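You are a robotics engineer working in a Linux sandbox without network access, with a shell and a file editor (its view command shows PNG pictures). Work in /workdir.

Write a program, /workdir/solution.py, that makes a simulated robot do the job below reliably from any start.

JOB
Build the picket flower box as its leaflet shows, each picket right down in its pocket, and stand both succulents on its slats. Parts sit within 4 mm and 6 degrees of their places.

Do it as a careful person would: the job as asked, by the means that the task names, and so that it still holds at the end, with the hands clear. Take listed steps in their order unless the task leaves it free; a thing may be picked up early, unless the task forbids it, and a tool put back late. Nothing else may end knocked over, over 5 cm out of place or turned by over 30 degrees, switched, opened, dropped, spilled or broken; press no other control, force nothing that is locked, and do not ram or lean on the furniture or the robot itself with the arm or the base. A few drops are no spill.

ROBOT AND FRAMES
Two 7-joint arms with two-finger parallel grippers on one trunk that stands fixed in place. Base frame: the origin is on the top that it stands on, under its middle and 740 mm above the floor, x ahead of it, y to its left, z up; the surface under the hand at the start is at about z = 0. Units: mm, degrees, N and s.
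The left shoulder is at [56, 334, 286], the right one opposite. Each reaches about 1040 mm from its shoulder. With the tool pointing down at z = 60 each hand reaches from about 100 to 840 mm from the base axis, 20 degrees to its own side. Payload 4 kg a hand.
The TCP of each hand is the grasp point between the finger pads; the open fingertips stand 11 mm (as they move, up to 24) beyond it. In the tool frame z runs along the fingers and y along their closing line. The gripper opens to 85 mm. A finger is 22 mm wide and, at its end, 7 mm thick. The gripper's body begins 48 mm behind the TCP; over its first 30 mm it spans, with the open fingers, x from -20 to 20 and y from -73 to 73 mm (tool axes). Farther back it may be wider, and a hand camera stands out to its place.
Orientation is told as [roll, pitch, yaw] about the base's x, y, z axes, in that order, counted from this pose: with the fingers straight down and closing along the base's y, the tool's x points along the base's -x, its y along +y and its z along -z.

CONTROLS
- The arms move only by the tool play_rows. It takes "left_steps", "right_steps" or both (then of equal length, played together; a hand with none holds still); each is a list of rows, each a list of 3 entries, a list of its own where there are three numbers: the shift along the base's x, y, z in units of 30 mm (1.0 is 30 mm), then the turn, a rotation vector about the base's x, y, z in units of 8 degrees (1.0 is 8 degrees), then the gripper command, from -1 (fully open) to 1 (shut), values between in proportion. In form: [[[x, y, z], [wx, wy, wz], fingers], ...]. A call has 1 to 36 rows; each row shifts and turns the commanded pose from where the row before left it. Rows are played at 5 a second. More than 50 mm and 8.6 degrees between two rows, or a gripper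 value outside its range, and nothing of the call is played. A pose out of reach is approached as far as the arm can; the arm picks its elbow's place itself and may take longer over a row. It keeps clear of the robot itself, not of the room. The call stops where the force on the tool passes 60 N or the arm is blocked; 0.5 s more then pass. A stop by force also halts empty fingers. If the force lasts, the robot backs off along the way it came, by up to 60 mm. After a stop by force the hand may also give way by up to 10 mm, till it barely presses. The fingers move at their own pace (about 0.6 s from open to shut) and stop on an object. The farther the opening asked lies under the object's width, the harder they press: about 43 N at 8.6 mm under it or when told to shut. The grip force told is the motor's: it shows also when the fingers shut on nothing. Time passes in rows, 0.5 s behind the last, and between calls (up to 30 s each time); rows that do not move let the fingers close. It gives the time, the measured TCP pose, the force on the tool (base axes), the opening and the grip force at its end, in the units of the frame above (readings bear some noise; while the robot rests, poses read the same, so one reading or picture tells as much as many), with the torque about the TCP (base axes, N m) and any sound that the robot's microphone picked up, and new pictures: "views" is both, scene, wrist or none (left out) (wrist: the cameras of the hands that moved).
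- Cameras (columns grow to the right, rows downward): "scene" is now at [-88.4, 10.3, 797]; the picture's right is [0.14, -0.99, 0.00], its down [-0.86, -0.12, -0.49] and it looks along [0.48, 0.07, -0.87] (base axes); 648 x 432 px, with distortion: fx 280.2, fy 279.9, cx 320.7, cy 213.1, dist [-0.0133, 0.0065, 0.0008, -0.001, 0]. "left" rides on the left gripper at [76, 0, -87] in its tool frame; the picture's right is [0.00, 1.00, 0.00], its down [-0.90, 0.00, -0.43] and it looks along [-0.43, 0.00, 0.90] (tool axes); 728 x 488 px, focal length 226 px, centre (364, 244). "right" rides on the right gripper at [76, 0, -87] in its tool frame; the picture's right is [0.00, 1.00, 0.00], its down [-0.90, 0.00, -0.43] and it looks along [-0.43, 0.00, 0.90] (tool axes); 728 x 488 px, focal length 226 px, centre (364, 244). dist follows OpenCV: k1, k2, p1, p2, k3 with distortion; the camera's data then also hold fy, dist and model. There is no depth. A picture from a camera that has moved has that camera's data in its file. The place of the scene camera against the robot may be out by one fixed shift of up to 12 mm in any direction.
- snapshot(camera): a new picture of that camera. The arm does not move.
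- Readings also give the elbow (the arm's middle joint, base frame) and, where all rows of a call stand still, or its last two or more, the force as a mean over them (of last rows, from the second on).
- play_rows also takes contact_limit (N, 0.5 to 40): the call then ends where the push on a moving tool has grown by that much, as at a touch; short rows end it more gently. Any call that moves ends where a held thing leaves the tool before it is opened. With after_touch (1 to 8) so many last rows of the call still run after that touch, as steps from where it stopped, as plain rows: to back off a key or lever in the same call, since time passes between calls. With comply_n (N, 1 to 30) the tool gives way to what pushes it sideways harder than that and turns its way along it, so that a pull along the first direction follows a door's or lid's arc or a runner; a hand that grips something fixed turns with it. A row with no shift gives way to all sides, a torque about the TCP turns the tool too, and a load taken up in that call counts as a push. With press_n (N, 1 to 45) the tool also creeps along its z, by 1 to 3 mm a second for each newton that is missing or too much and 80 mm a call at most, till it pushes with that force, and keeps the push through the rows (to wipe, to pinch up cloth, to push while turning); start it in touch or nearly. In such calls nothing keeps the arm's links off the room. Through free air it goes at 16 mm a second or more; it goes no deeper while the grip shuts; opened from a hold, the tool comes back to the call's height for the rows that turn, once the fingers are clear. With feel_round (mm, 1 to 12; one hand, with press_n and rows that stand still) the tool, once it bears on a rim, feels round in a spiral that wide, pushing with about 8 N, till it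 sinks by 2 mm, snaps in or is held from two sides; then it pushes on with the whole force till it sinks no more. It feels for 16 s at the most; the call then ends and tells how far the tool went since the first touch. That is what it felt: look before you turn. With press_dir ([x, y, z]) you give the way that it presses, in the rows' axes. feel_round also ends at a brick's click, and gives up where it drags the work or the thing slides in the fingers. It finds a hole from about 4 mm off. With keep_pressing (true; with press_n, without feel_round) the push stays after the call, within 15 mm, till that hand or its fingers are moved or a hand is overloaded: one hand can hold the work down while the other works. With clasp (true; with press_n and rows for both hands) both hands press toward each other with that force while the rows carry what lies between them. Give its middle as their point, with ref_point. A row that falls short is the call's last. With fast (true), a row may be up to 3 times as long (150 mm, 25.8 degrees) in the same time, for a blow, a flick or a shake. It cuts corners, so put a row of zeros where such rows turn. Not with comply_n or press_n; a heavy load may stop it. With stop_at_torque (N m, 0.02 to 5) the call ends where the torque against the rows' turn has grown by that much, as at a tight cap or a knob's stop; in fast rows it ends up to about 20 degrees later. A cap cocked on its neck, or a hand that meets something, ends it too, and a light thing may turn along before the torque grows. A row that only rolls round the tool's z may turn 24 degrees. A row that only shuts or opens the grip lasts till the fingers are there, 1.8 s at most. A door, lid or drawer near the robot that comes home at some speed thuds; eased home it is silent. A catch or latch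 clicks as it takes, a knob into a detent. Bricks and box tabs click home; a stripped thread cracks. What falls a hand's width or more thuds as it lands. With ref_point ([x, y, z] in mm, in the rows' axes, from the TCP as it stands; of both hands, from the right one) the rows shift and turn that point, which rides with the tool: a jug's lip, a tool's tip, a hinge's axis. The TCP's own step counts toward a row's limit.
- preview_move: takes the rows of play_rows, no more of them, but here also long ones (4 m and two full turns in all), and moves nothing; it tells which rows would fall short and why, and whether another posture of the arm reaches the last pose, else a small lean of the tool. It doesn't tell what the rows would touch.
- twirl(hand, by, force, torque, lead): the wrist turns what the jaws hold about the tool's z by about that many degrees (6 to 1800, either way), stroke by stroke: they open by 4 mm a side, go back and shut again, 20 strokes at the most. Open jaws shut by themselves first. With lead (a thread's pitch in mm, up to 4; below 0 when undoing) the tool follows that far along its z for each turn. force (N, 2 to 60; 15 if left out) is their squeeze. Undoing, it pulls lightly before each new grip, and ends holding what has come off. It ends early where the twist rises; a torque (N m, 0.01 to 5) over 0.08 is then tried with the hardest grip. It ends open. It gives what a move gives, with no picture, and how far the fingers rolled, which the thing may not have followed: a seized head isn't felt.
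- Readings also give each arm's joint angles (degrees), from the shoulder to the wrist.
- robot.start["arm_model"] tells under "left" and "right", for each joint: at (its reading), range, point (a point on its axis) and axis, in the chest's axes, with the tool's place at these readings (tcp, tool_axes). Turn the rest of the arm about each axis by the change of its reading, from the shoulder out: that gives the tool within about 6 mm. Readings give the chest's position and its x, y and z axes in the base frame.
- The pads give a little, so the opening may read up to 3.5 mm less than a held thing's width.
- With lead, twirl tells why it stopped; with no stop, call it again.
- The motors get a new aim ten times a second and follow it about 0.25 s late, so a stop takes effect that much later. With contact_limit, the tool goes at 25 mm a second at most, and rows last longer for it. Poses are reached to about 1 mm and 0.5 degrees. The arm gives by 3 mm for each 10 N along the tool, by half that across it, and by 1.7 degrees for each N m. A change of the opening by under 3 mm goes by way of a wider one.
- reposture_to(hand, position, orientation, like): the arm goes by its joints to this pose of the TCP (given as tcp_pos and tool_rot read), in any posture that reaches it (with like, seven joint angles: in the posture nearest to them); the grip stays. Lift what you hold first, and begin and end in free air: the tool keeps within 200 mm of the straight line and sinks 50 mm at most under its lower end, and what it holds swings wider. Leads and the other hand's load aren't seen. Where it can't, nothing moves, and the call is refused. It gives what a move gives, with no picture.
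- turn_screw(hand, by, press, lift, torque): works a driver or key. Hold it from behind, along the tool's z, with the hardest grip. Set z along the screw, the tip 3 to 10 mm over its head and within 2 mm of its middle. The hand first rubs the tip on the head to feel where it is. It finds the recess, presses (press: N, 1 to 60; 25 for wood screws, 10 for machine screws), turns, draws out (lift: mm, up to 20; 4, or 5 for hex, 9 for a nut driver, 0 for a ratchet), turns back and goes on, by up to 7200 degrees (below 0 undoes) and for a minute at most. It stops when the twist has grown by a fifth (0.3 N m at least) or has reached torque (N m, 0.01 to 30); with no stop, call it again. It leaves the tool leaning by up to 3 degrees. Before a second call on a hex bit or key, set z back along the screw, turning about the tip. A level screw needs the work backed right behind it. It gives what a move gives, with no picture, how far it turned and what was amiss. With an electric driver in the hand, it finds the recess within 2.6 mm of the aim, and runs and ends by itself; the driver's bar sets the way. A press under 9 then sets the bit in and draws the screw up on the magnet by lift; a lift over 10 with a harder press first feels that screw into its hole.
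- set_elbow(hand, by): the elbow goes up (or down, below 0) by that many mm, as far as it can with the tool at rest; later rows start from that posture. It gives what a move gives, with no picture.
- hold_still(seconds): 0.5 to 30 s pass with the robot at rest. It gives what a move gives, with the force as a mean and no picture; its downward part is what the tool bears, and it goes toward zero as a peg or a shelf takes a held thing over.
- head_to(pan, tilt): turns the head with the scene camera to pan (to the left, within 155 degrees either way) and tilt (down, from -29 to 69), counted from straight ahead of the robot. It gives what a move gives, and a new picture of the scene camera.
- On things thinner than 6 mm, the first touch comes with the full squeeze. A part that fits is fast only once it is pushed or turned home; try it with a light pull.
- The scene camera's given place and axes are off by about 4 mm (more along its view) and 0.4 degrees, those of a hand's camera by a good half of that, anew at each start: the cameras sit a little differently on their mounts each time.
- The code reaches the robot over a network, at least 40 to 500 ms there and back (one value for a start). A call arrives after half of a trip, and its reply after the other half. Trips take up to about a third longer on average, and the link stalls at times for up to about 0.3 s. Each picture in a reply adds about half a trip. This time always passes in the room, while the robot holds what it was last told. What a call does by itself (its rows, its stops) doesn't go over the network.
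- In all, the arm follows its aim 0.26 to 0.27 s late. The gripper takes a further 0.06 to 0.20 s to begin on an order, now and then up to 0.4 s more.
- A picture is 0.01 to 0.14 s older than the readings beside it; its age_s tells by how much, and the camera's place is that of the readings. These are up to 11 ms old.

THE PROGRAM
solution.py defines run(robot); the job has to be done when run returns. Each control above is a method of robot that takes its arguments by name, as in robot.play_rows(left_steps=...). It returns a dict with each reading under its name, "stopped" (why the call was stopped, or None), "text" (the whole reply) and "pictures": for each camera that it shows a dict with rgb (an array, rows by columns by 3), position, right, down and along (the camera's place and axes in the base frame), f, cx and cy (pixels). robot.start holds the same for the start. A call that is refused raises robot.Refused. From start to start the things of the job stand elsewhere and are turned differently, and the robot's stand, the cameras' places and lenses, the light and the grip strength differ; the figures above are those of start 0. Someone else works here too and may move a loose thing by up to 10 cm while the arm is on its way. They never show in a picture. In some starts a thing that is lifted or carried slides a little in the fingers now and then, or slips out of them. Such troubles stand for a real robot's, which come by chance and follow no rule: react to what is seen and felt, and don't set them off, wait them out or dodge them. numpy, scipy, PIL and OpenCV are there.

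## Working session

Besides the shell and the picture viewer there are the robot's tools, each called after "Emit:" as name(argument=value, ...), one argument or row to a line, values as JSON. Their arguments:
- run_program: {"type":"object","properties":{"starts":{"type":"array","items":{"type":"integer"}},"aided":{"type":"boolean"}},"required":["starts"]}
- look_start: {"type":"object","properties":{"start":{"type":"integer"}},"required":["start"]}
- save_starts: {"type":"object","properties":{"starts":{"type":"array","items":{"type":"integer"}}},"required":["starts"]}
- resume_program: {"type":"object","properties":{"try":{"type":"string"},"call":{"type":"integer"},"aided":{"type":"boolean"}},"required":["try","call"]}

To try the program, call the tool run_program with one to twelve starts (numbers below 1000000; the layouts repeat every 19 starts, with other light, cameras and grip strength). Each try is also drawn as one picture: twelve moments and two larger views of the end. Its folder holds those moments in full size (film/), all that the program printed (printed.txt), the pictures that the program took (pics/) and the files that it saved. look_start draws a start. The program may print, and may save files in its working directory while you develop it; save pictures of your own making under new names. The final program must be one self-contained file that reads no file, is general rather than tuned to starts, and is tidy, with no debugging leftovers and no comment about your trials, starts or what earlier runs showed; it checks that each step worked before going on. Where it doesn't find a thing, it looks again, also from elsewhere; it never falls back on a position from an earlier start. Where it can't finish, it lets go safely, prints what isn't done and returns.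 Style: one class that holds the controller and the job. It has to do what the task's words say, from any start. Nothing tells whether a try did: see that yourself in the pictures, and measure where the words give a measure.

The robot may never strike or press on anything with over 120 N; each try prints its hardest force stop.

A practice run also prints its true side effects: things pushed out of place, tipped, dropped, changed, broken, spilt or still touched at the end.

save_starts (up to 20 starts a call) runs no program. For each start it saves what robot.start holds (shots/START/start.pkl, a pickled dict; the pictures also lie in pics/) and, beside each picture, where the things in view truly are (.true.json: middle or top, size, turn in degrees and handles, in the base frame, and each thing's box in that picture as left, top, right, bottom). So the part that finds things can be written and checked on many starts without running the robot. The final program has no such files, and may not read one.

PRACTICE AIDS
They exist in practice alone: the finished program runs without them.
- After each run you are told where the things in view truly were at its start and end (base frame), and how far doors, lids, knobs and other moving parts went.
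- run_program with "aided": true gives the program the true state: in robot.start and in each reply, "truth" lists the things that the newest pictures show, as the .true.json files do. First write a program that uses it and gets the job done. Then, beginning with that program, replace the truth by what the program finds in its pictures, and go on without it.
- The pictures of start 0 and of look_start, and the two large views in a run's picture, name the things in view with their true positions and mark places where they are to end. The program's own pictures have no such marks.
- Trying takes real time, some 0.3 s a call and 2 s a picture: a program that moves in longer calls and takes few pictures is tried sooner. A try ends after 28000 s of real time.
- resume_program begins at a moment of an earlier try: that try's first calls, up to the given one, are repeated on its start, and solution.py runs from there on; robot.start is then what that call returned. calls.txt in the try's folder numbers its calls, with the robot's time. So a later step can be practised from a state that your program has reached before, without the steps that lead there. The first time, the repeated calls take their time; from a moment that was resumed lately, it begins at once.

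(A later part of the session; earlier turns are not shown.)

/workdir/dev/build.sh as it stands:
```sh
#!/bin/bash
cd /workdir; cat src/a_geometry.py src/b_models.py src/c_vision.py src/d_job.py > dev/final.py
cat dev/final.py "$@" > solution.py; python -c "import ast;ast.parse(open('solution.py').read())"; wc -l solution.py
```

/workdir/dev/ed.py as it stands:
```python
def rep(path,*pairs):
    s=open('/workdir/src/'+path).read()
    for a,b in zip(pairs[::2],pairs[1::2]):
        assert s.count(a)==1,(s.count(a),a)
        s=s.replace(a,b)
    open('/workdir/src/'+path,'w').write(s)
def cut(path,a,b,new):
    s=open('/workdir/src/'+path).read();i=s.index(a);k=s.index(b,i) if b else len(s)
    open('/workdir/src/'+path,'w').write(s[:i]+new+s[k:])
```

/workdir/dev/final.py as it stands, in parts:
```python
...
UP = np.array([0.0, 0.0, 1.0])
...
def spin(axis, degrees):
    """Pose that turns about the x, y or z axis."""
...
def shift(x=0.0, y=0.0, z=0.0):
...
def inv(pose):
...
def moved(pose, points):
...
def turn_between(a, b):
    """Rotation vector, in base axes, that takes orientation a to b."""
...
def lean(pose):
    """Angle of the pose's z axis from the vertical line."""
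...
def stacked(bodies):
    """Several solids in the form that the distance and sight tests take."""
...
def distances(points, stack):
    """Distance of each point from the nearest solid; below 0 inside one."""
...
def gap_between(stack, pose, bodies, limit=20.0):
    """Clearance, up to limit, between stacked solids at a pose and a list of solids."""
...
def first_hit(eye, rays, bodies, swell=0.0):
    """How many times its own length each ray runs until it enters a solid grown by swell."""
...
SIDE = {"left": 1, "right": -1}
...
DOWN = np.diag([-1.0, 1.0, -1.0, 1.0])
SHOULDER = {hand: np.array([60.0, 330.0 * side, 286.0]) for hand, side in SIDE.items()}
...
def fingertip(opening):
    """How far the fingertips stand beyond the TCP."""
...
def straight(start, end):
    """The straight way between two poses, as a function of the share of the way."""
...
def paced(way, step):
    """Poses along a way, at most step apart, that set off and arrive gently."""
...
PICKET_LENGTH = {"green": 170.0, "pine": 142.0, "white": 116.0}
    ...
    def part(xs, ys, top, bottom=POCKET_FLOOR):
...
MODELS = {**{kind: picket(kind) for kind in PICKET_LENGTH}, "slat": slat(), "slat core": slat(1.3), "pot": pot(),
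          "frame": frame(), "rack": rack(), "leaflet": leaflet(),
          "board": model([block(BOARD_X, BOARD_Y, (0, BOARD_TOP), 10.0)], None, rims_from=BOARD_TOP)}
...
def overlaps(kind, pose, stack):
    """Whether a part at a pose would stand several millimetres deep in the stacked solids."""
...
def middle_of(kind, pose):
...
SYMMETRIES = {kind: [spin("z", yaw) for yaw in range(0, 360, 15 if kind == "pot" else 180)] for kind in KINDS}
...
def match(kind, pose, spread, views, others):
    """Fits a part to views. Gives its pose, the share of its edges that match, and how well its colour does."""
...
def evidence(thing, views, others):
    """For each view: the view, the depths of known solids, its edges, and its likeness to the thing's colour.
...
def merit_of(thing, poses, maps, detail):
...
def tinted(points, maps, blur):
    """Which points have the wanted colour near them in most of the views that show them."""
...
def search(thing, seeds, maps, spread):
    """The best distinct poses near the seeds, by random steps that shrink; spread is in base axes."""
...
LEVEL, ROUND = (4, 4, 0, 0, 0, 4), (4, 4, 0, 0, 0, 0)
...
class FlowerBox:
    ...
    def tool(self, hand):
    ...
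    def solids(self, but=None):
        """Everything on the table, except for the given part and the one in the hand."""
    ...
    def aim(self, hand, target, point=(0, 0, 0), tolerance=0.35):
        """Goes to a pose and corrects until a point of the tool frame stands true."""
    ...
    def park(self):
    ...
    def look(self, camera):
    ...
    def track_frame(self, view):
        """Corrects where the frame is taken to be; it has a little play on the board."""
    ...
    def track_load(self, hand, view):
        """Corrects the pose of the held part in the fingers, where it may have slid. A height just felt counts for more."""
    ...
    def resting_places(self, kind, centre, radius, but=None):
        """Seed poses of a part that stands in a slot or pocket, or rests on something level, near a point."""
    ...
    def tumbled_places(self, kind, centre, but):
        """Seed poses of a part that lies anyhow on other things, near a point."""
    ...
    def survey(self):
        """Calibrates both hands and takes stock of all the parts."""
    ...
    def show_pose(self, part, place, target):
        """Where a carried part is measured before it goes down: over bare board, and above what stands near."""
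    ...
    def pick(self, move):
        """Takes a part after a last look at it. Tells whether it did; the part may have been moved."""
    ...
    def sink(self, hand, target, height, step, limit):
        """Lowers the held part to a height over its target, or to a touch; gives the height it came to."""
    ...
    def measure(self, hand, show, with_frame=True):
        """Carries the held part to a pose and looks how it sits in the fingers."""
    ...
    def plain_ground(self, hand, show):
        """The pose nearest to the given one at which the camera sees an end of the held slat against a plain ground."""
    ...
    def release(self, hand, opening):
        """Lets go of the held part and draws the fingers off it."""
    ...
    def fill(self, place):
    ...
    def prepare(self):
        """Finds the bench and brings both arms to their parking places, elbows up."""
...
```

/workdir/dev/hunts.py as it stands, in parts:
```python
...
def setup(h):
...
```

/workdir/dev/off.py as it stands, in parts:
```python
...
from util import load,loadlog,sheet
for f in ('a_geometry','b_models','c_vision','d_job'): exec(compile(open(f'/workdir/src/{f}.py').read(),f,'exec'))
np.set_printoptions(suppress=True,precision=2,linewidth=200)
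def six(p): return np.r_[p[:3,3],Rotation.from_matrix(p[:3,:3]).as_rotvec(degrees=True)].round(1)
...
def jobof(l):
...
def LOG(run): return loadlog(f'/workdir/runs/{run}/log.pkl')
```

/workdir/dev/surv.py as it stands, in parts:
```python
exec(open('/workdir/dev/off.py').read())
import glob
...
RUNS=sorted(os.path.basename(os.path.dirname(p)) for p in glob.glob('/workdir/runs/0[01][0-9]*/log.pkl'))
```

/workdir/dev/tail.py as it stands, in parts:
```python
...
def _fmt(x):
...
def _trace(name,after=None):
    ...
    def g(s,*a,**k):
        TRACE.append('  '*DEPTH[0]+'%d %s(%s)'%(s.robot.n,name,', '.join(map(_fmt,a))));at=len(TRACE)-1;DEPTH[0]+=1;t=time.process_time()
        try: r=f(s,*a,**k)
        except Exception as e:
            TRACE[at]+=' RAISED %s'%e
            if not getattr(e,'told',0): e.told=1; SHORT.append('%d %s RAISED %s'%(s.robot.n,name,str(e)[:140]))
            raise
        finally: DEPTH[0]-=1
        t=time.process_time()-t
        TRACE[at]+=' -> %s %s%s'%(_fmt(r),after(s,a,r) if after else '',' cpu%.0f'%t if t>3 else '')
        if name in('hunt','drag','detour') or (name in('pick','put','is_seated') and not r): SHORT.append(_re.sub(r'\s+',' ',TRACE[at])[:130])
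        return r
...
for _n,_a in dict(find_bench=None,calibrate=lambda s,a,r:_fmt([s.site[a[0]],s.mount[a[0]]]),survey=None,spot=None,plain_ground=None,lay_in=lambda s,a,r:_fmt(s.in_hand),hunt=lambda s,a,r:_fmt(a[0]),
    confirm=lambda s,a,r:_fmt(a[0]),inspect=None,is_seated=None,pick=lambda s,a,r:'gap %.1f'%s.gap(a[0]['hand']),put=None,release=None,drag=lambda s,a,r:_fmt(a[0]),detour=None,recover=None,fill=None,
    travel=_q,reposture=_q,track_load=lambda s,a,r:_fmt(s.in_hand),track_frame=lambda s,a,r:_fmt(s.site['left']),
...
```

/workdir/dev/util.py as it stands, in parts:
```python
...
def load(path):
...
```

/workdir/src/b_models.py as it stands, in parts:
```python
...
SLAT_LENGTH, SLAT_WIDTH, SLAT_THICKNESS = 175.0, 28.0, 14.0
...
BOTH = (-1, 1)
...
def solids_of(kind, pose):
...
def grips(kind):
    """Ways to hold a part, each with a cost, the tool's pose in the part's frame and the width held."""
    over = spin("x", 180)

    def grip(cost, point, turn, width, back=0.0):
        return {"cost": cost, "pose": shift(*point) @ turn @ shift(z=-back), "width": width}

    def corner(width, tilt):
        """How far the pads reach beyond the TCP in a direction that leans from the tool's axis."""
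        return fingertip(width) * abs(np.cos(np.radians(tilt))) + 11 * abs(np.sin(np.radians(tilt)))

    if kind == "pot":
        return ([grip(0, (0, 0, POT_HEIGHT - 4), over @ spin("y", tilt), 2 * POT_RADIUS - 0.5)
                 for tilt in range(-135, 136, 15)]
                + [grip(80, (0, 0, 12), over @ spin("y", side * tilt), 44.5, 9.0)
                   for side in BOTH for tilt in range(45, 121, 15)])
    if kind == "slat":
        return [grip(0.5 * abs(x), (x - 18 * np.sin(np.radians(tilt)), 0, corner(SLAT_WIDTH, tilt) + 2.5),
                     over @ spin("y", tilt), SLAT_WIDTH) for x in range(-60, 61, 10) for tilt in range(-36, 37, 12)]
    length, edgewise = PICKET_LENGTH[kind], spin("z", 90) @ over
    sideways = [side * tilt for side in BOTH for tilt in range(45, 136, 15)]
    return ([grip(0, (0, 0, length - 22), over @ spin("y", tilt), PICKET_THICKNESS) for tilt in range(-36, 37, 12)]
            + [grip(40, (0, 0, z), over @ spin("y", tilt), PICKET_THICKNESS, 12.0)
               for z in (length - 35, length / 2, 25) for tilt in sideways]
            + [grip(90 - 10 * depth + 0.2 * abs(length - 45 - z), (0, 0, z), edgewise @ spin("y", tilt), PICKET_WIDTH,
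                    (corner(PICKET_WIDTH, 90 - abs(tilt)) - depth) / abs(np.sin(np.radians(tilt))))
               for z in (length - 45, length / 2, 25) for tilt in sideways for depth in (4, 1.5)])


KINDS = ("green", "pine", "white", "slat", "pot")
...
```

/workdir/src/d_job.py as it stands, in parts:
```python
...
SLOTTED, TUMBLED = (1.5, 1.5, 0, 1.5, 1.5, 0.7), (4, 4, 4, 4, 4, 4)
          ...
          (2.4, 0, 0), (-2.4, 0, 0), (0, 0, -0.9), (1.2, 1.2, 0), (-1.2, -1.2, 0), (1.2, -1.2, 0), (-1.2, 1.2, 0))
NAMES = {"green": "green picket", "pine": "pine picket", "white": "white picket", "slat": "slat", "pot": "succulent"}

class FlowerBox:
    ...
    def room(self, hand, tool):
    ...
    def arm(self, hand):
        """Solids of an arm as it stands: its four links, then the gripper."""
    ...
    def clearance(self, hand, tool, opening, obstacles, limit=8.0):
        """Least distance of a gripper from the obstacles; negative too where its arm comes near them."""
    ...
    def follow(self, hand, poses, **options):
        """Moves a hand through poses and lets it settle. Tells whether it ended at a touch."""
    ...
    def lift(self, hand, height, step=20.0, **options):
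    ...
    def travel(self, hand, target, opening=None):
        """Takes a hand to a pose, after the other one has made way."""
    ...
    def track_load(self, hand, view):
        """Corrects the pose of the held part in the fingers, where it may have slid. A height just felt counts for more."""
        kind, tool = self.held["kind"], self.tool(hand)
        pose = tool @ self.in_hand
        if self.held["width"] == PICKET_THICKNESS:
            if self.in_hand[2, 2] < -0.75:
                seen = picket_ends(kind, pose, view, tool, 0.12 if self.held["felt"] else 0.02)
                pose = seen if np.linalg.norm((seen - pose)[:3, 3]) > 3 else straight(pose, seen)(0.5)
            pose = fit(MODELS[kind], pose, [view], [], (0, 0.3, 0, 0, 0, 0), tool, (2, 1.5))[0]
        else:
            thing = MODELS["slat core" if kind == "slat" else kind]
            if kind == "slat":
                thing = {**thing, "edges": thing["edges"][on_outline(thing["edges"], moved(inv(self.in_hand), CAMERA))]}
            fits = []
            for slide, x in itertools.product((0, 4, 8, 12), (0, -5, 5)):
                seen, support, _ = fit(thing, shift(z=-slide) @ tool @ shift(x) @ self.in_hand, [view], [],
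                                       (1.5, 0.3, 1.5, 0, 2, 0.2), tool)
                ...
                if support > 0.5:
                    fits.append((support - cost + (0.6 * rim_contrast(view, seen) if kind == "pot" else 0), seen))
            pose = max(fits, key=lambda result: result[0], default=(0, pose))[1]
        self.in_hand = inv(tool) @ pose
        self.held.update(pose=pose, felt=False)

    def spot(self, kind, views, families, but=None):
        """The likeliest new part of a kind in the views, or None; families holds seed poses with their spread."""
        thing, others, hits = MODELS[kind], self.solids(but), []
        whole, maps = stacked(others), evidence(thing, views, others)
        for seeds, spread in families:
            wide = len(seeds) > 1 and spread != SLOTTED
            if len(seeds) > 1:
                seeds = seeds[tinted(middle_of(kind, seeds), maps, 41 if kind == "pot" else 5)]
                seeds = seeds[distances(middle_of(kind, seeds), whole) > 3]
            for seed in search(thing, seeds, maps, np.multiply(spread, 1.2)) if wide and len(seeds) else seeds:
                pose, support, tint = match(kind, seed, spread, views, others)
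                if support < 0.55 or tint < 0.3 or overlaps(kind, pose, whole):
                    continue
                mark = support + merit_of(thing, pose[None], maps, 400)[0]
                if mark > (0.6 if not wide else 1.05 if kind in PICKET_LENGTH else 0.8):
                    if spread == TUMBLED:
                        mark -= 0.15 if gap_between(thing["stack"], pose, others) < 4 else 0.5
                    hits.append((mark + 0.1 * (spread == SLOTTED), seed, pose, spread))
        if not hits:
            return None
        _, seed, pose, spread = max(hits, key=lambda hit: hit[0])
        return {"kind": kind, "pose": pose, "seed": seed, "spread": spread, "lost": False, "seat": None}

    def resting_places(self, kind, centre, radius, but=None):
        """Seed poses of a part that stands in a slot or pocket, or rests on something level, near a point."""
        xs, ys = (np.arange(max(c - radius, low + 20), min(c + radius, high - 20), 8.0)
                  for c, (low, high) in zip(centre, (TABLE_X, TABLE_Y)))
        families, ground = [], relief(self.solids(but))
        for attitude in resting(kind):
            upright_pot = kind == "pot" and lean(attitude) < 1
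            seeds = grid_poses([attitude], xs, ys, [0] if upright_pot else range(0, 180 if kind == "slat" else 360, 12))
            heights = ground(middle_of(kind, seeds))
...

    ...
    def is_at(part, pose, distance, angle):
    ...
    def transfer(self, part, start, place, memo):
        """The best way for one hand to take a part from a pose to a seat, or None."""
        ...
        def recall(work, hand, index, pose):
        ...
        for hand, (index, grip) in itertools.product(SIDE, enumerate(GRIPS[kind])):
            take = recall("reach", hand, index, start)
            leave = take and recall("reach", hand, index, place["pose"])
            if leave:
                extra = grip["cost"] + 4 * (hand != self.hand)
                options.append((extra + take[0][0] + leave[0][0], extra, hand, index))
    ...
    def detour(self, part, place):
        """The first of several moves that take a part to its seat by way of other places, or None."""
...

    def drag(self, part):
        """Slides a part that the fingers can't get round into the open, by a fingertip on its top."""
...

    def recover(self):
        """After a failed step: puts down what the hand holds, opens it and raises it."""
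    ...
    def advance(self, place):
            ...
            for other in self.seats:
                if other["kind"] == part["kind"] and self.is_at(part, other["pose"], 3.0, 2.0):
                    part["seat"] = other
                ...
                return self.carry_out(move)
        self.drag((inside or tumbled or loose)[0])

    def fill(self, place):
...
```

```bash
cd /workdir && cat > /tmp/a3.py <<'E'
exec(open('/workdir/dev/surv.py').read())
import multiprocessing as mp
def one(run):
    out=[]
    L=LOG(run)
    for i,l in enumerate(L[:-1]):
        h=l['job']['held']
        if h and h['kind']=='pot' and not L[i+1]['job']['held']:
            n=L[i+1]; j=jobof(l); hand=l['cam']; j.held=[p for p in j.parts if p['kind']=='pot' and np.allclose(p['pose'],h['pose'])][0]
            before=j.tool(hand)@j.in_hand
            v=j.look(hand); j.track_load(hand,v); after=j.tool(hand)@j.in_hand
            j2=jobof(n); cand=[p for p in j2.parts if p['kind']=='pot' and p['seat'] and np.linalg.norm((p['pose']-before)[:2,3])<10]
            if not cand or n['cam']=='scene': continue
            p=cand[0]; v2=j2.look(n['cam']); j2.track_frame(v2)
            fits=[match('pot',shift(*o,0)@p['pose'],ROUND,[v2],j2.solids(p)) for o in ((0,0),(3,0),(-3,0),(0,3),(0,-3))]
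            seen=max(fits,key=lambda f:f[1])[0]
            t=j.tool(hand); ex=t[:3,0]*(1,1,0); ex/=np.linalg.norm(ex); ey=np.cross(UP,ex)
            d=(after-before)[:3,3]; e=(seen-p['pose'])[:3,3]
            tr=''
            out.append('%s tilt %2.0f corr x %5.1f y %5.1f z %5.1f lean %.1f | end x %5.1f y %5.1f'%(run,lean(t),d@ex,d@ey,d[2],lean(after),e@ex,e@ey))
    return out
cv2.setNumThreads(1)
with mp.Pool(2) as pool:
    for r in pool.imap(one,[r for r in RUNS if r[:3] in('012','014')]): print('\n'.join(r),flush=True)
E
python /tmp/a3.py
```

```text
012_start10 tilt  0 corr x  -1.0 y  -0.3 z   0.4 lean 0.6 | end x  -1.8 y  -0.4
012_start10 tilt 15 corr x  -1.9 y  -0.3 z   0.4 lean 0.5 | end x  -2.0 y   1.1
012_start11 tilt  0 corr x  -3.7 y  -0.3 z  -0.6 lean 0.1 | end x  -2.7 y  -0.5
012_start11 tilt 15 corr x  -1.3 y   0.3 z   0.6 lean 0.5 | end x  -1.2 y   1.2
012_start13 tilt  0 corr x  -1.1 y   0.5 z  -0.0 lean 0.3 | end x  -1.6 y   0.5
012_start13 tilt 15 corr x  -0.6 y   0.3 z  -0.4 lean 0.2 | end x  -0.9 y  -0.2
012_start15 tilt  0 corr x  -2.7 y  -0.1 z   0.1 lean 0.2 | end x  -2.4 y   0.2
012_start15 tilt 15 corr x  -0.2 y   0.3 z  -0.2 lean 0.1 | end x  -0.7 y   0.3

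012_start6 tilt  0 corr x   0.1 y   0.0 z   0.6 lean 0.3 | end x  -0.7 y   0.1
012_start6 tilt 15 corr x  -0.5 y  -0.0 z  -0.4 lean 0.2 | end x  -1.3 y  -1.2
012_start8 tilt  0 corr x  -0.7 y   0.3 z   0.1 lean 0.3 | end x   0.1 y  -0.2
012_start8 tilt  0 corr x  -1.3 y  -0.4 z   0.1 lean 0.1 | end x  -1.9 y  -1.0
012_start9 tilt  0 corr x   0.4 y   0.0 z   0.6 lean 0.2 | end x  -0.2 y   0.5
012_start9 tilt 15 corr x  -1.1 y  -0.2 z   0.3 lean 0.5 | end x  -2.6 y   0.5
014_start19 tilt  0 corr x  -0.1 y  -0.5 z   0.1 lean 0.5 | end x   0.3 y  -0.7
014_start19 tilt 15 corr x  -0.5 y   0.3 z   0.2 lean 0.2 | end x   1.3 y   0.1
014_start21 tilt  0 corr x  -0.1 y  -0.3 z  -0.7 lean 0.2 | end x   0.0 y  -0.6
014_start21 tilt 15 corr x  -0.0 y  -0.0 z   0.0 lean 0.1 | end x  -0.9 y  -1.7
014_start26 tilt 15 corr x  -0.7 y  -0.4 z   0.4 lean 0.2 | end x  -0.2 y  -1.6
014_start26 tilt 31 corr x   0.4 y   0.0 z   0.1 lean 0.4 | end x   0.1 y   1.4
014_start31 tilt  0 corr x  -0.4 y   0.3 z   0.0 lean 0.3 | end x   0.7 y  -1.6
014_start31 tilt 30 corr x   0.2 y  -0.1 z   0.3 lean 0.4 | end x   0.1 y  -1.0
014_start33 tilt  0 corr x  -1.0 y  -0.5 z  -0.2 lean 0.7 | end x  -0.3 y  -1.2
014_start33 tilt 15 corr x   0.7 y  -0.0 z  -0.1 lean 0.3 | end x  -0.5 y  -0.6

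014_start39 tilt  0 corr x   0.6 y   0.3 z   0.1 lean 0.3 | end x  -0.1 y  -0.9
014_start39 tilt 30 corr x  -1.9 y   0.1 z  -0.6 lean 0.3 | end x   2.2 y  -0.7
014_start56 tilt  0 corr x  -0.4 y  -0.3 z   0.5 lean 0.4 | end x  -0.9 y   1.2
014_start56 tilt 30 corr x  -0.9 y  -0.2 z   0.3 lean 0.1 | end x   1.2 y  -0.3
```

```bash
cd /workdir && cp -r src /tmp/src_014 && cat > /tmp/e1.py <<'E'
exec(open('/workdir/dev/ed.py').read())
cut('d_job.py','    def spot(self, kind','    def resting_places','''    def spot(self, kind, views, families, but=None):
        """The likeliest new part of a kind in the views, or None; families holds seed poses with their spread."""
        thing, others, hits = MODELS[kind], self.solids(but), []
        whole, maps = stacked(others), evidence(thing, views, others)
        for seeds, spread in families:
            wide = len(seeds) > 1 and spread != SLOTTED
            if len(seeds) > 1:
                seeds = seeds[distances(middle_of(kind, seeds), whole) > 3]
            if wide:
                seeds = seeds[tinted(middle_of(kind, seeds), maps, 41 if kind == "pot" else 5)]
            for seed in search(thing, seeds, maps, np.multiply(spread, 1.2)) if wide and len(seeds) else seeds:
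                pose, support, tint = match(kind, seed, spread, views, others)
                if support < 0.55 or tint < 0.3 or overlaps(kind, pose, whole):
                    continue
                mark = support + merit_of(thing, pose[None], maps, 400)[0]
                if mark > (0.6 if not wide else 1.05 if kind in PICKET_LENGTH else 0.8):
                    if spread == TUMBLED:
                        mark -= 0.15 if gap_between(thing["stack"], pose, others) < 4 else 0.5
                    hits.append({"mark": mark + 0.1 * (spread == SLOTTED), "support": support,
                                 "seed": seed, "pose": pose, "spread": spread})
        if not hits:
            return None
        best = max(hits, key=lambda hit: hit["mark"])
        # Colour is weak in shade, so among the fits to one part the edges decide, and a plain way of resting goes first.
        rivals = [hit for hit in hits
                  if np.linalg.norm(middle_of(kind, hit["pose"]) - middle_of(kind, best["pose"])) < 7]
        best = max(rivals, key=lambda hit: hit["support"] + 0.1 * hit["mark"] - 0.04 * (hit["spread"] == TUMBLED)
                   + 0.04 * (hit["spread"] == SLOTTED))
        return {"kind": kind, "lost": False, "seat": None, **{key: best[key] for key in ("pose", "seed", "spread")}}

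''')
rep('d_job.py','''            pose = max(fits, key=lambda result: result[0], default=(0, pose))[1]
''','''            seen = max(fits, key=lambda result: result[0], default=(0, pose))[1]
            slight = kind == "pot" and np.linalg.norm((seen - pose)[:3, 3]) < 3
            pose = straight(pose, seen)(0.6) if slight else seen
''')
E
python /tmp/e1.py; cat /tmp/r2.py; cat /tmp/h5.py; ls -la /tmp/*.pkl
```

```text
# regression: confirms
exec(open('/workdir/dev/surv.py').read())
import re
def one(run):
    L=LOG(run);out=[];n=0;t0=time.process_time()
    for t in open(f'/workdir/runs/{run}/trace.txt'):
        m=re.search(r'confirm\(<(\w+) \[([^\]]*)\].*view(\d+)\]\) -> (\w+) <\w+ \[([^\]]*)\]',t)
        if not m: continue
        l=L[int(m.group(3))];j=jobof(l);a=np.array(m.group(2).split(),float)[:3];b=np.array(m.group(5).split(),float)[:3]
        part=min([p for p in j.parts if p['kind']==m.group(1)],key=lambda p:np.linalg.norm(p['pose'][:3,3]-a))
        if part['spread']==SLOTTED and n%3: n+=1;continue
        ok=j.confirm(part,[j.look(l['cam'])]);n+=1
        d=np.linalg.norm(part['pose'][:3,3]-b)
        if str(ok)!=m.group(4) or d>2.5: out.append('%s v%s was %s now %s d%.0f'%(m.group(1),m.group(3),m.group(4),ok,d))
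    return run,n,out,round(time.process_time()-t0)
import multiprocessing as mp
cv2.setNumThreads(1)
with mp.Pool(2) as pool:
    for r in pool.imap(one,[r for r in RUNS if r[:3] in('011','012')]+['013_start37']): print(r,flush=True)
exec(open('/workdir/dev/hunts.py').read())
H=pickle.load(open(os.environ.get('HUNTS','/tmp/hunts.pkl'),'rb'))
def one(i):
    h=H[i];j,part,views=setup(h);kind=h['kind'];t0=time.process_time();j.setbacks=[]
    part.update(pose=h['pose'],lost=False,spread=TUMBLED,seat=None)
    place=[s for s in j.seats if s['kind']==kind and not j.is_filled(s)][0]
    m=j.transfer(part,part['pose'],place,{});how='direct'
    if not m: m=j.detour(part,place);how='detour'
    return '%d %s %s lean %.0f %s %.0fs'%(i,kind,middle_of(kind,part['pose']).round(),lean(part['pose']),m and (how,m['hand'],round(m['cost']),m['width'],m['target'][:3,3].round(),round(lean(m['target']))),time.process_time()-t0)
import multiprocessing as mp
with mp.Pool(2) as pool:
    for r in pool.imap(one,eval(sys.argv[1])): print(r,flush=True)
-rw-r--r-- 1 agent agent  92323762 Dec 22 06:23 /tmp/hunts.pkl
-rw-r--r-- 1 agent agent     23390 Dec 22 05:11 /tmp/pot0.pkl
-rw-r--r-- 1 agent agent     41212 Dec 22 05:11 /tmp/pot1.pkl
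-rw-r--r-- 1 agent agent 335983119 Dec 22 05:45 /tmp/pots.pkl
-rw-r--r-- 1 agent agent     51187 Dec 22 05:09 /tmp/slat0.pkl
-rw-r--r-- 1 agent agent     23051 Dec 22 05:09 /tmp/slat1.pkl
-rw-r--r-- 1 agent agent 127381462 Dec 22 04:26 /tmp/strips.pkl
-rw-r--r-- 1 agent agent 405182267 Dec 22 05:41 /tmp/surv.pkl
```

```bash
cd /workdir && cat > /tmp/h6.py <<'E'
exec(open('/workdir/dev/hunts.py').read())
H=pickle.load(open('/tmp/hunts.pkl','rb'))
for run,ns,kind,p in (('014_start31',(11,12,13,14),'slat',shift(14.4,283.9,12)),('014_start31',(22,23,24,25),'slat',shift(56.7,293.9,12)),('014_start35',(19,20,21,22),'slat',shift(-21.7,-0.4,70.7)@spin('z',-90)@spin('x',19))):
    L=LOG(run);H.append(dict(run=run,kind=kind,logs=[L[n] for n in ns],pose=p,truth=[(middle_of(kind,p),0,0)]))
def one(i):
    h=H[i];j,part,views=setup(h);kind=h['kind'];c=middle_of(kind,part['pose'])[:2];t0=time.process_time()
    f=j.spot(kind,views,j.resting_places(kind,c,240,part)+j.tumbled_places(kind,c,part),part)
    if not f: return '%2d %s none (%d views)'%(i,kind,len(views))
    d=min(np.linalg.norm(middle_of(kind,f['pose'])-x[0]) for x in h['truth'])
    a=min(np.linalg.norm(turn_between(f['pose'],h['pose']@t@u)) for t in SYMMETRIES[kind] for u in [np.eye(4)]+[spin('x',180)]*(kind=='slat')) if 'pose' in h else -1
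    return '%2d %-5s %d views d %.1f ang %.0f %s %s %.0fs'%(i,kind,len(views),d,a,{LEVEL:'L',ROUND:'R',SLOTTED:'S',TUMBLED:'T'}[f['spread']],six(f['pose']),time.process_time()-t0)
import multiprocessing as mp
cv2.setNumThreads(1)
with mp.Pool(2) as pool:
    for r in pool.imap(one,eval(sys.argv[1]) if len(sys.argv)>1 else range(len(H))): print(r,flush=True)
E
OMP_NUM_THREADS=1 timeout 560 python /tmp/h6.py
```

```text
 0 slat  2 views d 1.4 ang 2 T [  2.2 274.5  27.1 175.1  -4.8  -0. ] 7s
 1 pine  2 views d 1.4 ang 1 S [ 101.8 -205.2   12.     0.6    0.4   90.4] 11s
 2 pot   2 views d 1.0 ang 3 L [ 113.3 -383.2   19.6   59.8   61.9  -72.6] 12s
 3 pot   2 views d 1.0 ang 1 R [ -6.3 -39.9  80.    0.    0.    0. ] 13s
 4 slat  2 views d 1.5 ang 0 T [ 20.2 -26.7  52.5 -17.1  14.7  93.1] 7s
 5 white 2 views d 2.8 ang 2 S [ -13.2 -204.    12.     0.1   -0.3   90. ] 17s
 6 slat  2 views d 2.3 ang 3 T [  15.3  286.3   13.9   -1.1  -11.1 -179.6] 7s
 7 slat  2 views d 1.9 ang 1 T [  37.5  309.1   27.2   -2.9 -178.1  -21.2] 6s
 8 slat  2 views d 0.5 ang 4 L [ 35.3 286.3  12.    0.    0.  169. ] 7s
 9 slat  2 views d 1.5 ang 1 T [-28.4 332.8  13.1  -4.1   1.6 -10.6] 6s
10 white 2 views d 1.4 ang 1 T [-42.   15.5  25.5 -52.4  36.4 -65.7] 10s
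11 white 5 views d 1.3 ang 0 T [-23.1  32.   29.4 -50.7  33.5 -75.9] 21s
12 white 2 views d 1.4 ang 2 T [-29.7  31.9  26.1 -45.9  42.7 -83.5] 10s
13 white 2 views d 1.9 ang 2 S [ -15.  -203.9   12.    -0.2   -0.5   89.7] 13s
14 pine  3 views d 1.2 ang 1 L [ 87.9 133.3  63.  -75.5  65.   75.5] 13s
15 pine  2 views d 1.3 ang 7 L [  65.4  144.3   44.     2.1 -126.3 -126.3] 9s
16 pine  2 views d 1.3 ang 8 L [  55.5  143.5   44.     0.  -127.3 -127.3] 9s
17 pine  2 views d 0.5 ang 1 T [ 36.1 154.2  44.   -6.6 124.2 124.1] 11s
18 pine  2 views d 2.2 ang 7 T [  35.8  180.3   64.  -105.4   -6.3   -4.6] 12s
19 pine  2 views d 1.3 ang 2 T [ 36.9 201.4  50.7 -99.3  -7.   -5.6] 12s
20 pine none (4 views)
21 pine  2 views d 3.2 ang 11 L [ 37.6 248.5  32.    0.1 127.2 127.2] 10s
22 white 5 views d 0.5 ang 0 L [-12.  -47.1  22.    0.    0.   48. ] 25s
23 pine  2 views d 0.4 ang 1 S [  44.4 -205.8   12.    -0.6   -0.    90.3] 11s
24 white 5 views d 0.9 ang 0 L [ -7.4  56.   22.    0.    0.  160.6] 26s
25 white 2 views d 1.1 ang 1 L [   1.9 -142.3   37.   126.     2.8 -126. ] 13s
26 pine  2 views d 18.9 ang 8 T [ 87.2 -84.7  26.9 -67.8  62.  -76.1] 12s
27 white 2 views d 1.6 ang 1 T [ -49.3 -182.7   59.2  -48.9  -49.3  -79.3] 14s
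28 white 5 views d 0.8 ang 0 T [ -50.4 -194.6   61.7  -58.1   51.4   80.5] 28s
29 white 2 views d 0.8 ang 3 L [  0.6 -36.1  28.   15.5 119.4 119.4] 13s
30 white 2 views d 1.1 ang 2 T [-11.4 -57.2  26.5 -88.6   7.6 -16.2] 13s
31 green 2 views d 0.9 ang 1 L [ 55.8 142.3  12.    0.    0.  -14.9] 8s
32 white 2 views d 1.6 ang 1 S [ -71.3 -205.3   12.    -0.5    0.1   90.1] 14s
33 white 2 views d 2.6 ang 96 L [  40.1 -113.3   63.    67.8   70.2  -67.8] 14s
34 white 2 views d 2.1 ang 2 T [  47.3 -129.2   37.3   38.4  -38.9   83.9] 14s
35 slat  4 views d 0.1 ang 0 L [ 14.4 283.9  12.    0.    0.   -0.3] 11s
36 slat  4 views d 0.0 ang 0 L [ 56.7 293.9  12.    0.    0.    0.1] 11s
37 slat  4 views d 0.2 ang 2 T [-21.7  -0.4  70.7  13.2 -13.8 -89.4] 12s
```

```bash
cd /workdir && sed 's#/workdir/src/#/tmp/src_014/#' dev/off.py > /tmp/off_old.py && sed 's#/workdir/dev/off.py#/tmp/off_old.py#' dev/surv.py > /tmp/surv_old.py && sed 's#/workdir/dev/surv.py#/tmp/surv_old.py#' dev/hunts.py > /tmp/hunts_old.py && sed 's#/workdir/dev/hunts.py#/tmp/hunts_old.py#' /tmp/h6.py > /tmp/h6o.py && OMP_NUM_THREADS=1 python /tmp/h6o.py "[0,6,7,8,9,14,15,16,18,20,21,26,29,33]"
```

```text
 0 slat  2 views d 0.7 ang 3 L [  2.3 274.1  12.    0.    0.   -3.1] 6s
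 6 slat  2 views d 2.3 ang 3 T [  15.3  286.3   13.9   -1.1  -11.1 -179.6] 6s
 7 slat  2 views d 1.9 ang 1 T [  37.5  309.1   27.2   -2.9 -178.1  -21.2] 5s
 8 slat  2 views d 0.5 ang 4 L [ 35.3 286.3  12.    0.    0.  169. ] 6s
 9 slat  2 views d 1.4 ang 4 L [-28.5 333.2  12.    0.    0.  169.4] 5s
14 pine  3 views d 1.2 ang 1 L [ 87.9 133.3  63.  -75.5  65.   75.5] 10s
15 pine  2 views d 1.3 ang 7 L [  65.4  144.3   44.     2.1 -126.3 -126.3] 9s
16 pine  2 views d 1.3 ang 8 L [  55.5  143.5   44.     0.  -127.3 -127.3] 9s
18 pine  2 views d 1.5 ang 6 T [  36.4  178.1   57.8 -101.2   -6.9   -4.9] 9s
20 pine none (4 views)
21 pine  2 views d 3.2 ang 11 L [ 37.6 248.5  32.    0.1 127.2 127.2] 8s
26 pine  2 views d 18.9 ang 8 T [ 87.2 -84.7  26.9 -67.8  62.  -76.1] 9s
29 white 2 views d 0.8 ang 3 L [  0.6 -36.1  28.   15.5 119.4 119.4] 10s
33 white 2 views d 2.6 ang 96 L [  40.1 -113.3   63.    67.8   70.2  -67.8] 14s
```

```bash
cd /workdir && cat > /tmp/e2.py <<'E'
exec(open('/workdir/dev/ed.py').read())
rep('d_job.py','''        return {"kind": kind, "lost": False, "seat": None, **{key: best[key] for key in ("pose", "seed", "spread")}}
''','''        if kind == "slat" and best["pose"][2, 2] < -0.1:
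            best["pose"] = best["pose"] @ shift(z=SLAT_THICKNESS) @ spin("x", 180)
        return {"kind": kind, "lost": False, "seat": None, **{key: best[key] for key in ("pose", "seed", "spread")}}
''','''            take = recall("reach", hand, index, start)
            leave = take and recall("reach", hand, index, place["pose"])
            if leave:
''','''            take = (grip["exact"] or not place["depth"]) and recall("reach", hand, index, start)
            leave = take and recall("reach", hand, index, place["pose"])
            if leave:
''','''        return support > (0.77 if kind == "slat" else 0.62) and tint > 0.25 \\
            and self.is_at({"kind": kind, "pose": seen}, pose, 3.0, 2.0 if kind == "slat" else 4.0)
''','''        return support > (0.77 if kind == "slat" else 0.62) and tint > 0.25 \\
            and self.is_at({"kind": kind, "pose": seen}, pose, TOLERANCE[kind], 2.0 if kind == "slat" else 4.0)
''','''self.is_at(part, other["pose"], 3.0, 2.0):''','''self.is_at(part, other["pose"], TOLERANCE[other["kind"]], 2.0):''',
'''NAMES = {''','''TOLERANCE = {**dict.fromkeys(KINDS, 3.0), "pot": 2.5}
NAMES = {''')
cut('d_job.py','    def drag(self, part):','    def recover(self):','''    def rub(self, part, point, ways):
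        """Presses shut fingertips on a part's top at a point and slides them to offsets from it. Tells whether it could."""
        above = np.array([*point[:2], 300.0])
        top = above - 300 * UP * first_hit(above, [-300 * UP], solids_of(part["kind"], part["pose"]))[0]
        ends, options = [0 * UP, *ways], []
        for hand, yaw, tilt in itertools.product(SIDE, range(0, 360, 30), (0, -15, 15, -30, 30)):
            tool = shift(*top) @ spin("z", yaw) @ DOWN @ spin("y", tilt) @ shift(z=-fingertip(0))
            if min(self.room(hand, shift(*end + z * UP) @ tool) for end in ends for z in (0, 120)) > 0:
                span = np.linalg.norm(moved(self.site[hand], top) - SHOULDER[hand])
                options.append((abs(tilt) + 0.02 * span, hand, tool))
        obstacles = {hand: self.obstacles(hand, part) for hand in SIDE}
        for _, hand, tool in sorted(options, key=lambda option: option[0]):
            if all(self.clearance(hand, shift(*end + z * UP) @ tool, 0, obstacles[hand]) > 2
                   for end in ends for z in (0, 30, 60, 100, 140)):
                self.travel(hand, shift(z=30) @ tool, 0.0)
                part["lost"] = True
                if self.lift(hand, -38, 2.0, contact_limit=4):
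                    stops = [shift(*end) @ self.tool(hand) for end in ends]
                    strokes = [pose for a, b in zip(stops, stops[1:]) for pose in paced(straight(a, b), 3.0)]
                    self.follow(hand, stops[:1] * 8 + strokes, press_n=8, press_dir=[0, 0, -1])
                self.lift(hand, 60)
                return True
        return False

    def settle(self, part):
        """Wiggles a slat that rides on the edges of its notches down into them. Tells whether it was tried."""
        if not any(place["kind"] == part["kind"] == "slat" and self.is_at(part, place["pose"], 8.0, 28.0)
                   for place in self.seats):
            return False
        high_end = max(moved(part["pose"], [(55 * end, 0, SLAT_THICKNESS) for end in BOTH]), key=lambda point: point[2])
        return self.rub(part, high_end, np.array([(5, 0, 0), (-5, 0, 0), (0, 4, 0), (0, -4, 0), (4, 0, 0), (-4, 0, 0)]))

    def drag(self, part):
        """Slides a part that the fingers can't get round into the open; a slat on its edge is rolled over that way."""
        kind, pose = part["kind"], part["pose"]
        others = [body for body in self.solids(part) if body["high"][2] > pose[2, 3] + 2] \\
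            + [self.arm(hand)[0] for hand in SIDE]

        def gap_after(way):
            return gap_between(MODELS[kind]["stack"], shift(*way) @ pose, others, 30.0)

        least = min(gap_after(0 * UP), 5.0) - 1
        ways = [length * spin("z", angle)[:3, 0] for length in (25, 45) for angle in range(0, 360, 30)]
        if kind == "slat" and lean(pose) > 45:
            ways = [way for way in ways if abs(way @ pose[:3, 0]) < 15]
        for way in sorted(ways, key=lambda way: 0.1 * np.linalg.norm(way) - gap_after(way)):
            if min(gap_after(share * way) for share in (0.3, 0.6, 1)) >= least \\
                    and self.rub(part, middle_of(kind, pose), [way]):
                return
        raise RuntimeError("the " + NAMES[kind] + " can't be reached")

''')
rep('d_job.py','''        self.drag((inside or tumbled or loose)[0])
''','''        stuck = (inside or tumbled or loose)[0]
        if not self.settle(stuck):
            self.drag(stuck)
''')
rep('b_models.py','''    """Ways to hold a part, each with a cost, the tool's pose in the part's frame and the width held."""''',
'''    """Ways to hold a part: a cost, the tool's pose in the part's frame, the width held, and whether it is exact.

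    Only an exact grip guides the part well enough to put it into notches.
    """''',
'''    def grip(cost, point, turn, width, back=0.0):
        return {"cost": cost, "pose": shift(*point) @ turn @ shift(z=-back), "width": width}''',
'''    def grip(cost, point, turn, width, back=0.0, exact=True):
        return {"cost": cost, "pose": shift(*point) @ turn @ shift(z=-back), "width": width, "exact": exact}''',
'''        return [grip(0.5 * abs(x), (x - 18 * np.sin(np.radians(tilt)), 0, corner(SLAT_WIDTH, tilt) + 2.5),
                     over @ spin("y", tilt), SLAT_WIDTH) for x in range(-60, 61, 10) for tilt in range(-36, 37, 12)]''',
'''        return [grip(0.5 * abs(x) + 15 * rise, (x - 18 * np.sin(np.radians(tilt)), 0, corner(SLAT_WIDTH, tilt) + rise),
                     over @ spin("y", tilt), SLAT_WIDTH, exact=abs(x) <= 20 and rise < 3)
                for x in range(-60, 61, 10) for tilt in range(-36, 37, 12) for rise in (2.5, 6)]''')
rep('../dev/tail.py',"drag=lambda s,a,r:_fmt(a[0]),","drag=lambda s,a,r:_fmt(a[0]),settle=None,rub=None,","('hunt','drag','detour')","('hunt','drag','detour','settle')")
E
python /tmp/e2.py && dev/build.sh dev/tail.py && cat > /tmp/a4.py <<'E'
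exec(open('/workdir/dev/off.py').read())
L=LOG('014_start35')
j=jobof(L[12]); j.setbacks=[]
part=[p for p in j.parts if p['kind']=='slat' and not p['seat']][0]; place=j.seats[1]
t=time.time(); m=j.transfer(part,part['pose'],place,{}); print(m and six(inv(m['grip'])),time.time()-t)
m=m or j.detour(part,place); print(m and (m['hand'],six(inv(m['grip'])),six(m['target'])),time.time()-t)
E
python /tmp/a4.py; cat dev/drop.py; head -12 runs/014_start35/calls.txt; sed -n '112,122p' runs/014_start35/calls.txt | cut -c1-150
```

```text
1823 solution.py
None 0.17176055908203125
('left', array([ -60. ,   -0. ,   26.4, -180. ,   -0. ,   -0. ]), array([ 70., 560.,   0.,   0.,   0.,   0.])) 9.510854721069336

def SCRIPT(job):
    job.prepare(); job.survey()
    rng=np.random.default_rng(int(abs(job.robot.start['left_tcp_pos'][0])*10))
    for index in (8,11,4):
        place=job.seats[index]
        loose=[p for p in job.parts if p['kind']==place['kind'] and not p['seat']]
        move=min(filter(None,[job.transfer(p,p['pose'],place,{}) for p in loose]),key=lambda m:m['cost'])
        try:
            if job.pick(move):
                hand=move['hand']
                way=job.route(hand,job.tool(hand),job.show_pose(job.held,place,move['target'])@inv(job.in_hand),12,job.obstacles(hand),(place['kind'],job.in_hand))
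                way=way[0]+way[1]; k=rng.integers(2,len(way))
                job.follow(hand,way[:k])
                part=job.held; part.update(pose=job.tool(hand)@job.in_hand,lost=True); job.held=None
                SHORT.append('DROP %d %s'%(job.robot.n,_fmt(part)))
                job.set_fingers(hand,30); job.recover()
        except RuntimeError as e: job.recover()
        job.fill(place)
    job.park()
1 1.2 s head_to
2 1.3 s snapshot
3 4.7 s play_rows
4 10.5 s reposture_to
5 12.7 s play_rows
6 20.2 s reposture_to
7 20.3 s snapshot
8 21.9 s play_rows
9 28.4 s play_rows
10 28.5 s snapshot
11 29.8 s play_rows
12 33.8 s play_rows
112 263.1 s play_rows
113 263.2 s snapshot
114 264.6 s play_rows
115 267.2 s play_rows
116 267.3 s snapshot
117 298.5 s play_rows
118 304.2 s play_rows
119 307.0 s reposture_to
120 307.1 s snapshot
```

```bash
cd /workdir && cat > dev/mkresume.py <<'E'
# mkresume.py RUN LOGINDEX 'script body' -> dev/res.py
exec(open('/workdir/dev/off.py').read())
import base64,zlib
l=LOG(sys.argv[1])[int(sys.argv[2])]
blob=base64.b64encode(zlib.compress(pickle.dumps((l['job'],l['extra'],l['st'])))).decode()
print('call',l['call'])
open('/workdir/dev/res.py','w').write('''
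import base64,zlib
def SCRIPT(job):
    d,extra,st=pickle.loads(zlib.decompress(base64.b64decode("%s")))
    job.__dict__.update(d); job.fixed=job.fixed+list(extra); job.state=job.robot.hold_still(seconds=0.5)
    %s
'''%(blob,sys.argv[3]))
E
python dev/mkresume.py 014_start35 22 'job.fill(job.seats[1]); job.park()' && dev/build.sh dev/tail.py dev/res.py
```

```text
call 116
1829 solution.py
```

Emit:
resume_program(
  try="014_start35",
  call=116,
)

```text
start 35: the program ran to its end; ended at 309 s after 17 calls; force stops 0; side effects: none; picture: runs/015_start35/film.png
truly, at the start (base frame, mm): pot slat middle [330.0, 395.0, 19.0], turned 0.0 degrees; potted succulent middle [150.0, -277.0, 26.0], turned 93.0 degrees; pot slat middle [330.0, 335.0, 19.0], turned 0.0 degrees; potted succulent middle [377.0, -367.0, 26.0], turned -4.0 degrees; tall green picket middle [476.0, 255.0, 97.0], turned -90.0 degrees; tall green picket middle [476.0, -155.0, 97.0], turned -90.0 degrees; bare pine picket middle [418.0, 255.0, 83.0], turned -90.0 degrees; bare pine picket middle [418.0, -155.0, 83.0], turned -90.0 degrees; bare pine picket middle [302.0, 255.0, 83.0], turned -90.0 degrees; bare pine picket middle [360.0, -155.0, 83.0], turned -90.0 degrees; short white picket middle [244.0, 255.0, 70.0], turned -90.0 degrees; short white picket middle [360.0, 255.0, 70.0], turned -90.0 degrees; short white picket middle [244.0, -155.0, 70.0], turned -90.0 degrees; short white picket middle [302.0, -155.0, 70.0], turned -90.0 degrees; flower box leaflet middle [647.0, 18.0, 133.0], turned -90.0 degrees; flower box frame middle [315.0, 50.0, 43.0], turned -90.0 degrees
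truly, at the end (base frame, mm): pot slat middle [339.0, 49.0, 73.0], turned -90.0 degrees; potted succulent middle [150.0, -277.0, 26.0], turned 93.0 degrees; pot slat middle [292.0, 50.0, 73.0], turned -90.0 degrees; potted succulent middle [377.0, -367.0, 26.0], turned -4.0 degrees; tall green picket middle [476.0, 255.0, 97.0], turned -90.0 degrees; tall green picket middle [476.0, -155.0, 97.0], turned -90.0 degrees; bare pine picket middle [418.0, 255.0, 83.0], turned -90.0 degrees; bare pine picket middle [418.0, -155.0, 83.0], turned -90.0 degrees; bare pine picket middle [302.0, 255.0, 83.0], turned -90.0 degrees; bare pine picket middle [360.0, -155.0, 83.0], turned -90.0 degrees; short white picket middle [244.0, 255.0, 70.0], turned -90.0 degrees; short white picket middle [360.0, 255.0, 70.0], turned -90.0 degrees; short white picket middle [244.0, -155.0, 70.0], turned -90.0 degrees; short white picket middle [302.0, -155.0, 70.0], turned -90.0 degrees
 1 hunt(<slat [-23. -0. 66. 0. -0. -90.] S LOST>) -> None <slat [-23.1 -0.2 66. -0.9 -0. 89.7] S> cpu12
calls 17 clock 308.6 probes 0
```

```bash
cd /workdir && ls runs | tail -3 && grep -n "def rub\|def settle\|def drag\|TOLERANCE\|exact" src/*.py | cut -c1-140 && cat > dev/ride.py <<'E'

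def SCRIPT(job):
    job.prepare(); job.survey()
    for place,(x,y,yaw) in zip(job.seats[:2],((0,2.5,0),(0,-1.5,1.2))):
        loose=[p for p in job.parts if p['kind']=='slat' and not p['seat']]
        moves=[job.transfer(p,p['pose'],place,{}) for p in loose]
        if any(moves):
            move=min(filter(None,moves),key=lambda m:m['cost'])
            try:
                if job.pick(move):
                    hand=move['hand'];part=job.held
                    job.measure(hand,job.plain_ground(hand,job.show_pose(part,place,move['target'])))
                    target=move['target']@shift(x,y)@spin('z',yaw)
                    job.aim(hand,shift(z=14)@target@inv(job.in_hand),job.in_hand[:3,3])
                    job.sink(hand,target,-5,1.2,4)
                    job.release(hand,37.0); part['lost']=True
            except RuntimeError as e: job.recover()
        job.fill(place)
    job.park()
E
dev/build.sh dev/tail.py dev/ride.py
```

```text
014_start39
014_start56
015_start35
src/b_models.py:170:    """Ways to hold a part: a cost, the tool's pose in the part's frame, the width held, and whether it is exact.
src/b_models.py:172:    Only an exact grip guides the part well enough to put it into notches.
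src/b_models.py:176:    def grip(cost, point, turn, width, back=0.0, exact=True):
src/b_models.py:177:        return {"cost": cost, "pose": shift(*point) @ turn @ shift(z=-back), "width": width, "exact": exact}
src/b_models.py:190:                     over @ spin("y", tilt), SLAT_WIDTH, exact=abs(x) <= 20 and rise < 3)
src/d_job.py:10:TOLERANCE = {**dict.fromkeys(KINDS, 3.0), "pot": 2.5}
src/d_job.py:483:            take = (grip["exact"] or not place["depth"]) and recall("reach", hand, index, start)
src/d_job.py:750:            and self.is_at({"kind": kind, "pose": seen}, pose, TOLERANCE[kind], 2.0 if kind == "slat" else 4.0)
src/d_job.py:752:    def rub(self, part, point, ways):
src/d_job.py:776:    def settle(self, part):
src/d_job.py:784:    def drag(self, part):
src/d_job.py:841:                if other["kind"] == part["kind"] and self.is_at(part, other["pose"], TOLERANCE[other["kind"]], 2.0):
1842 solution.py
```

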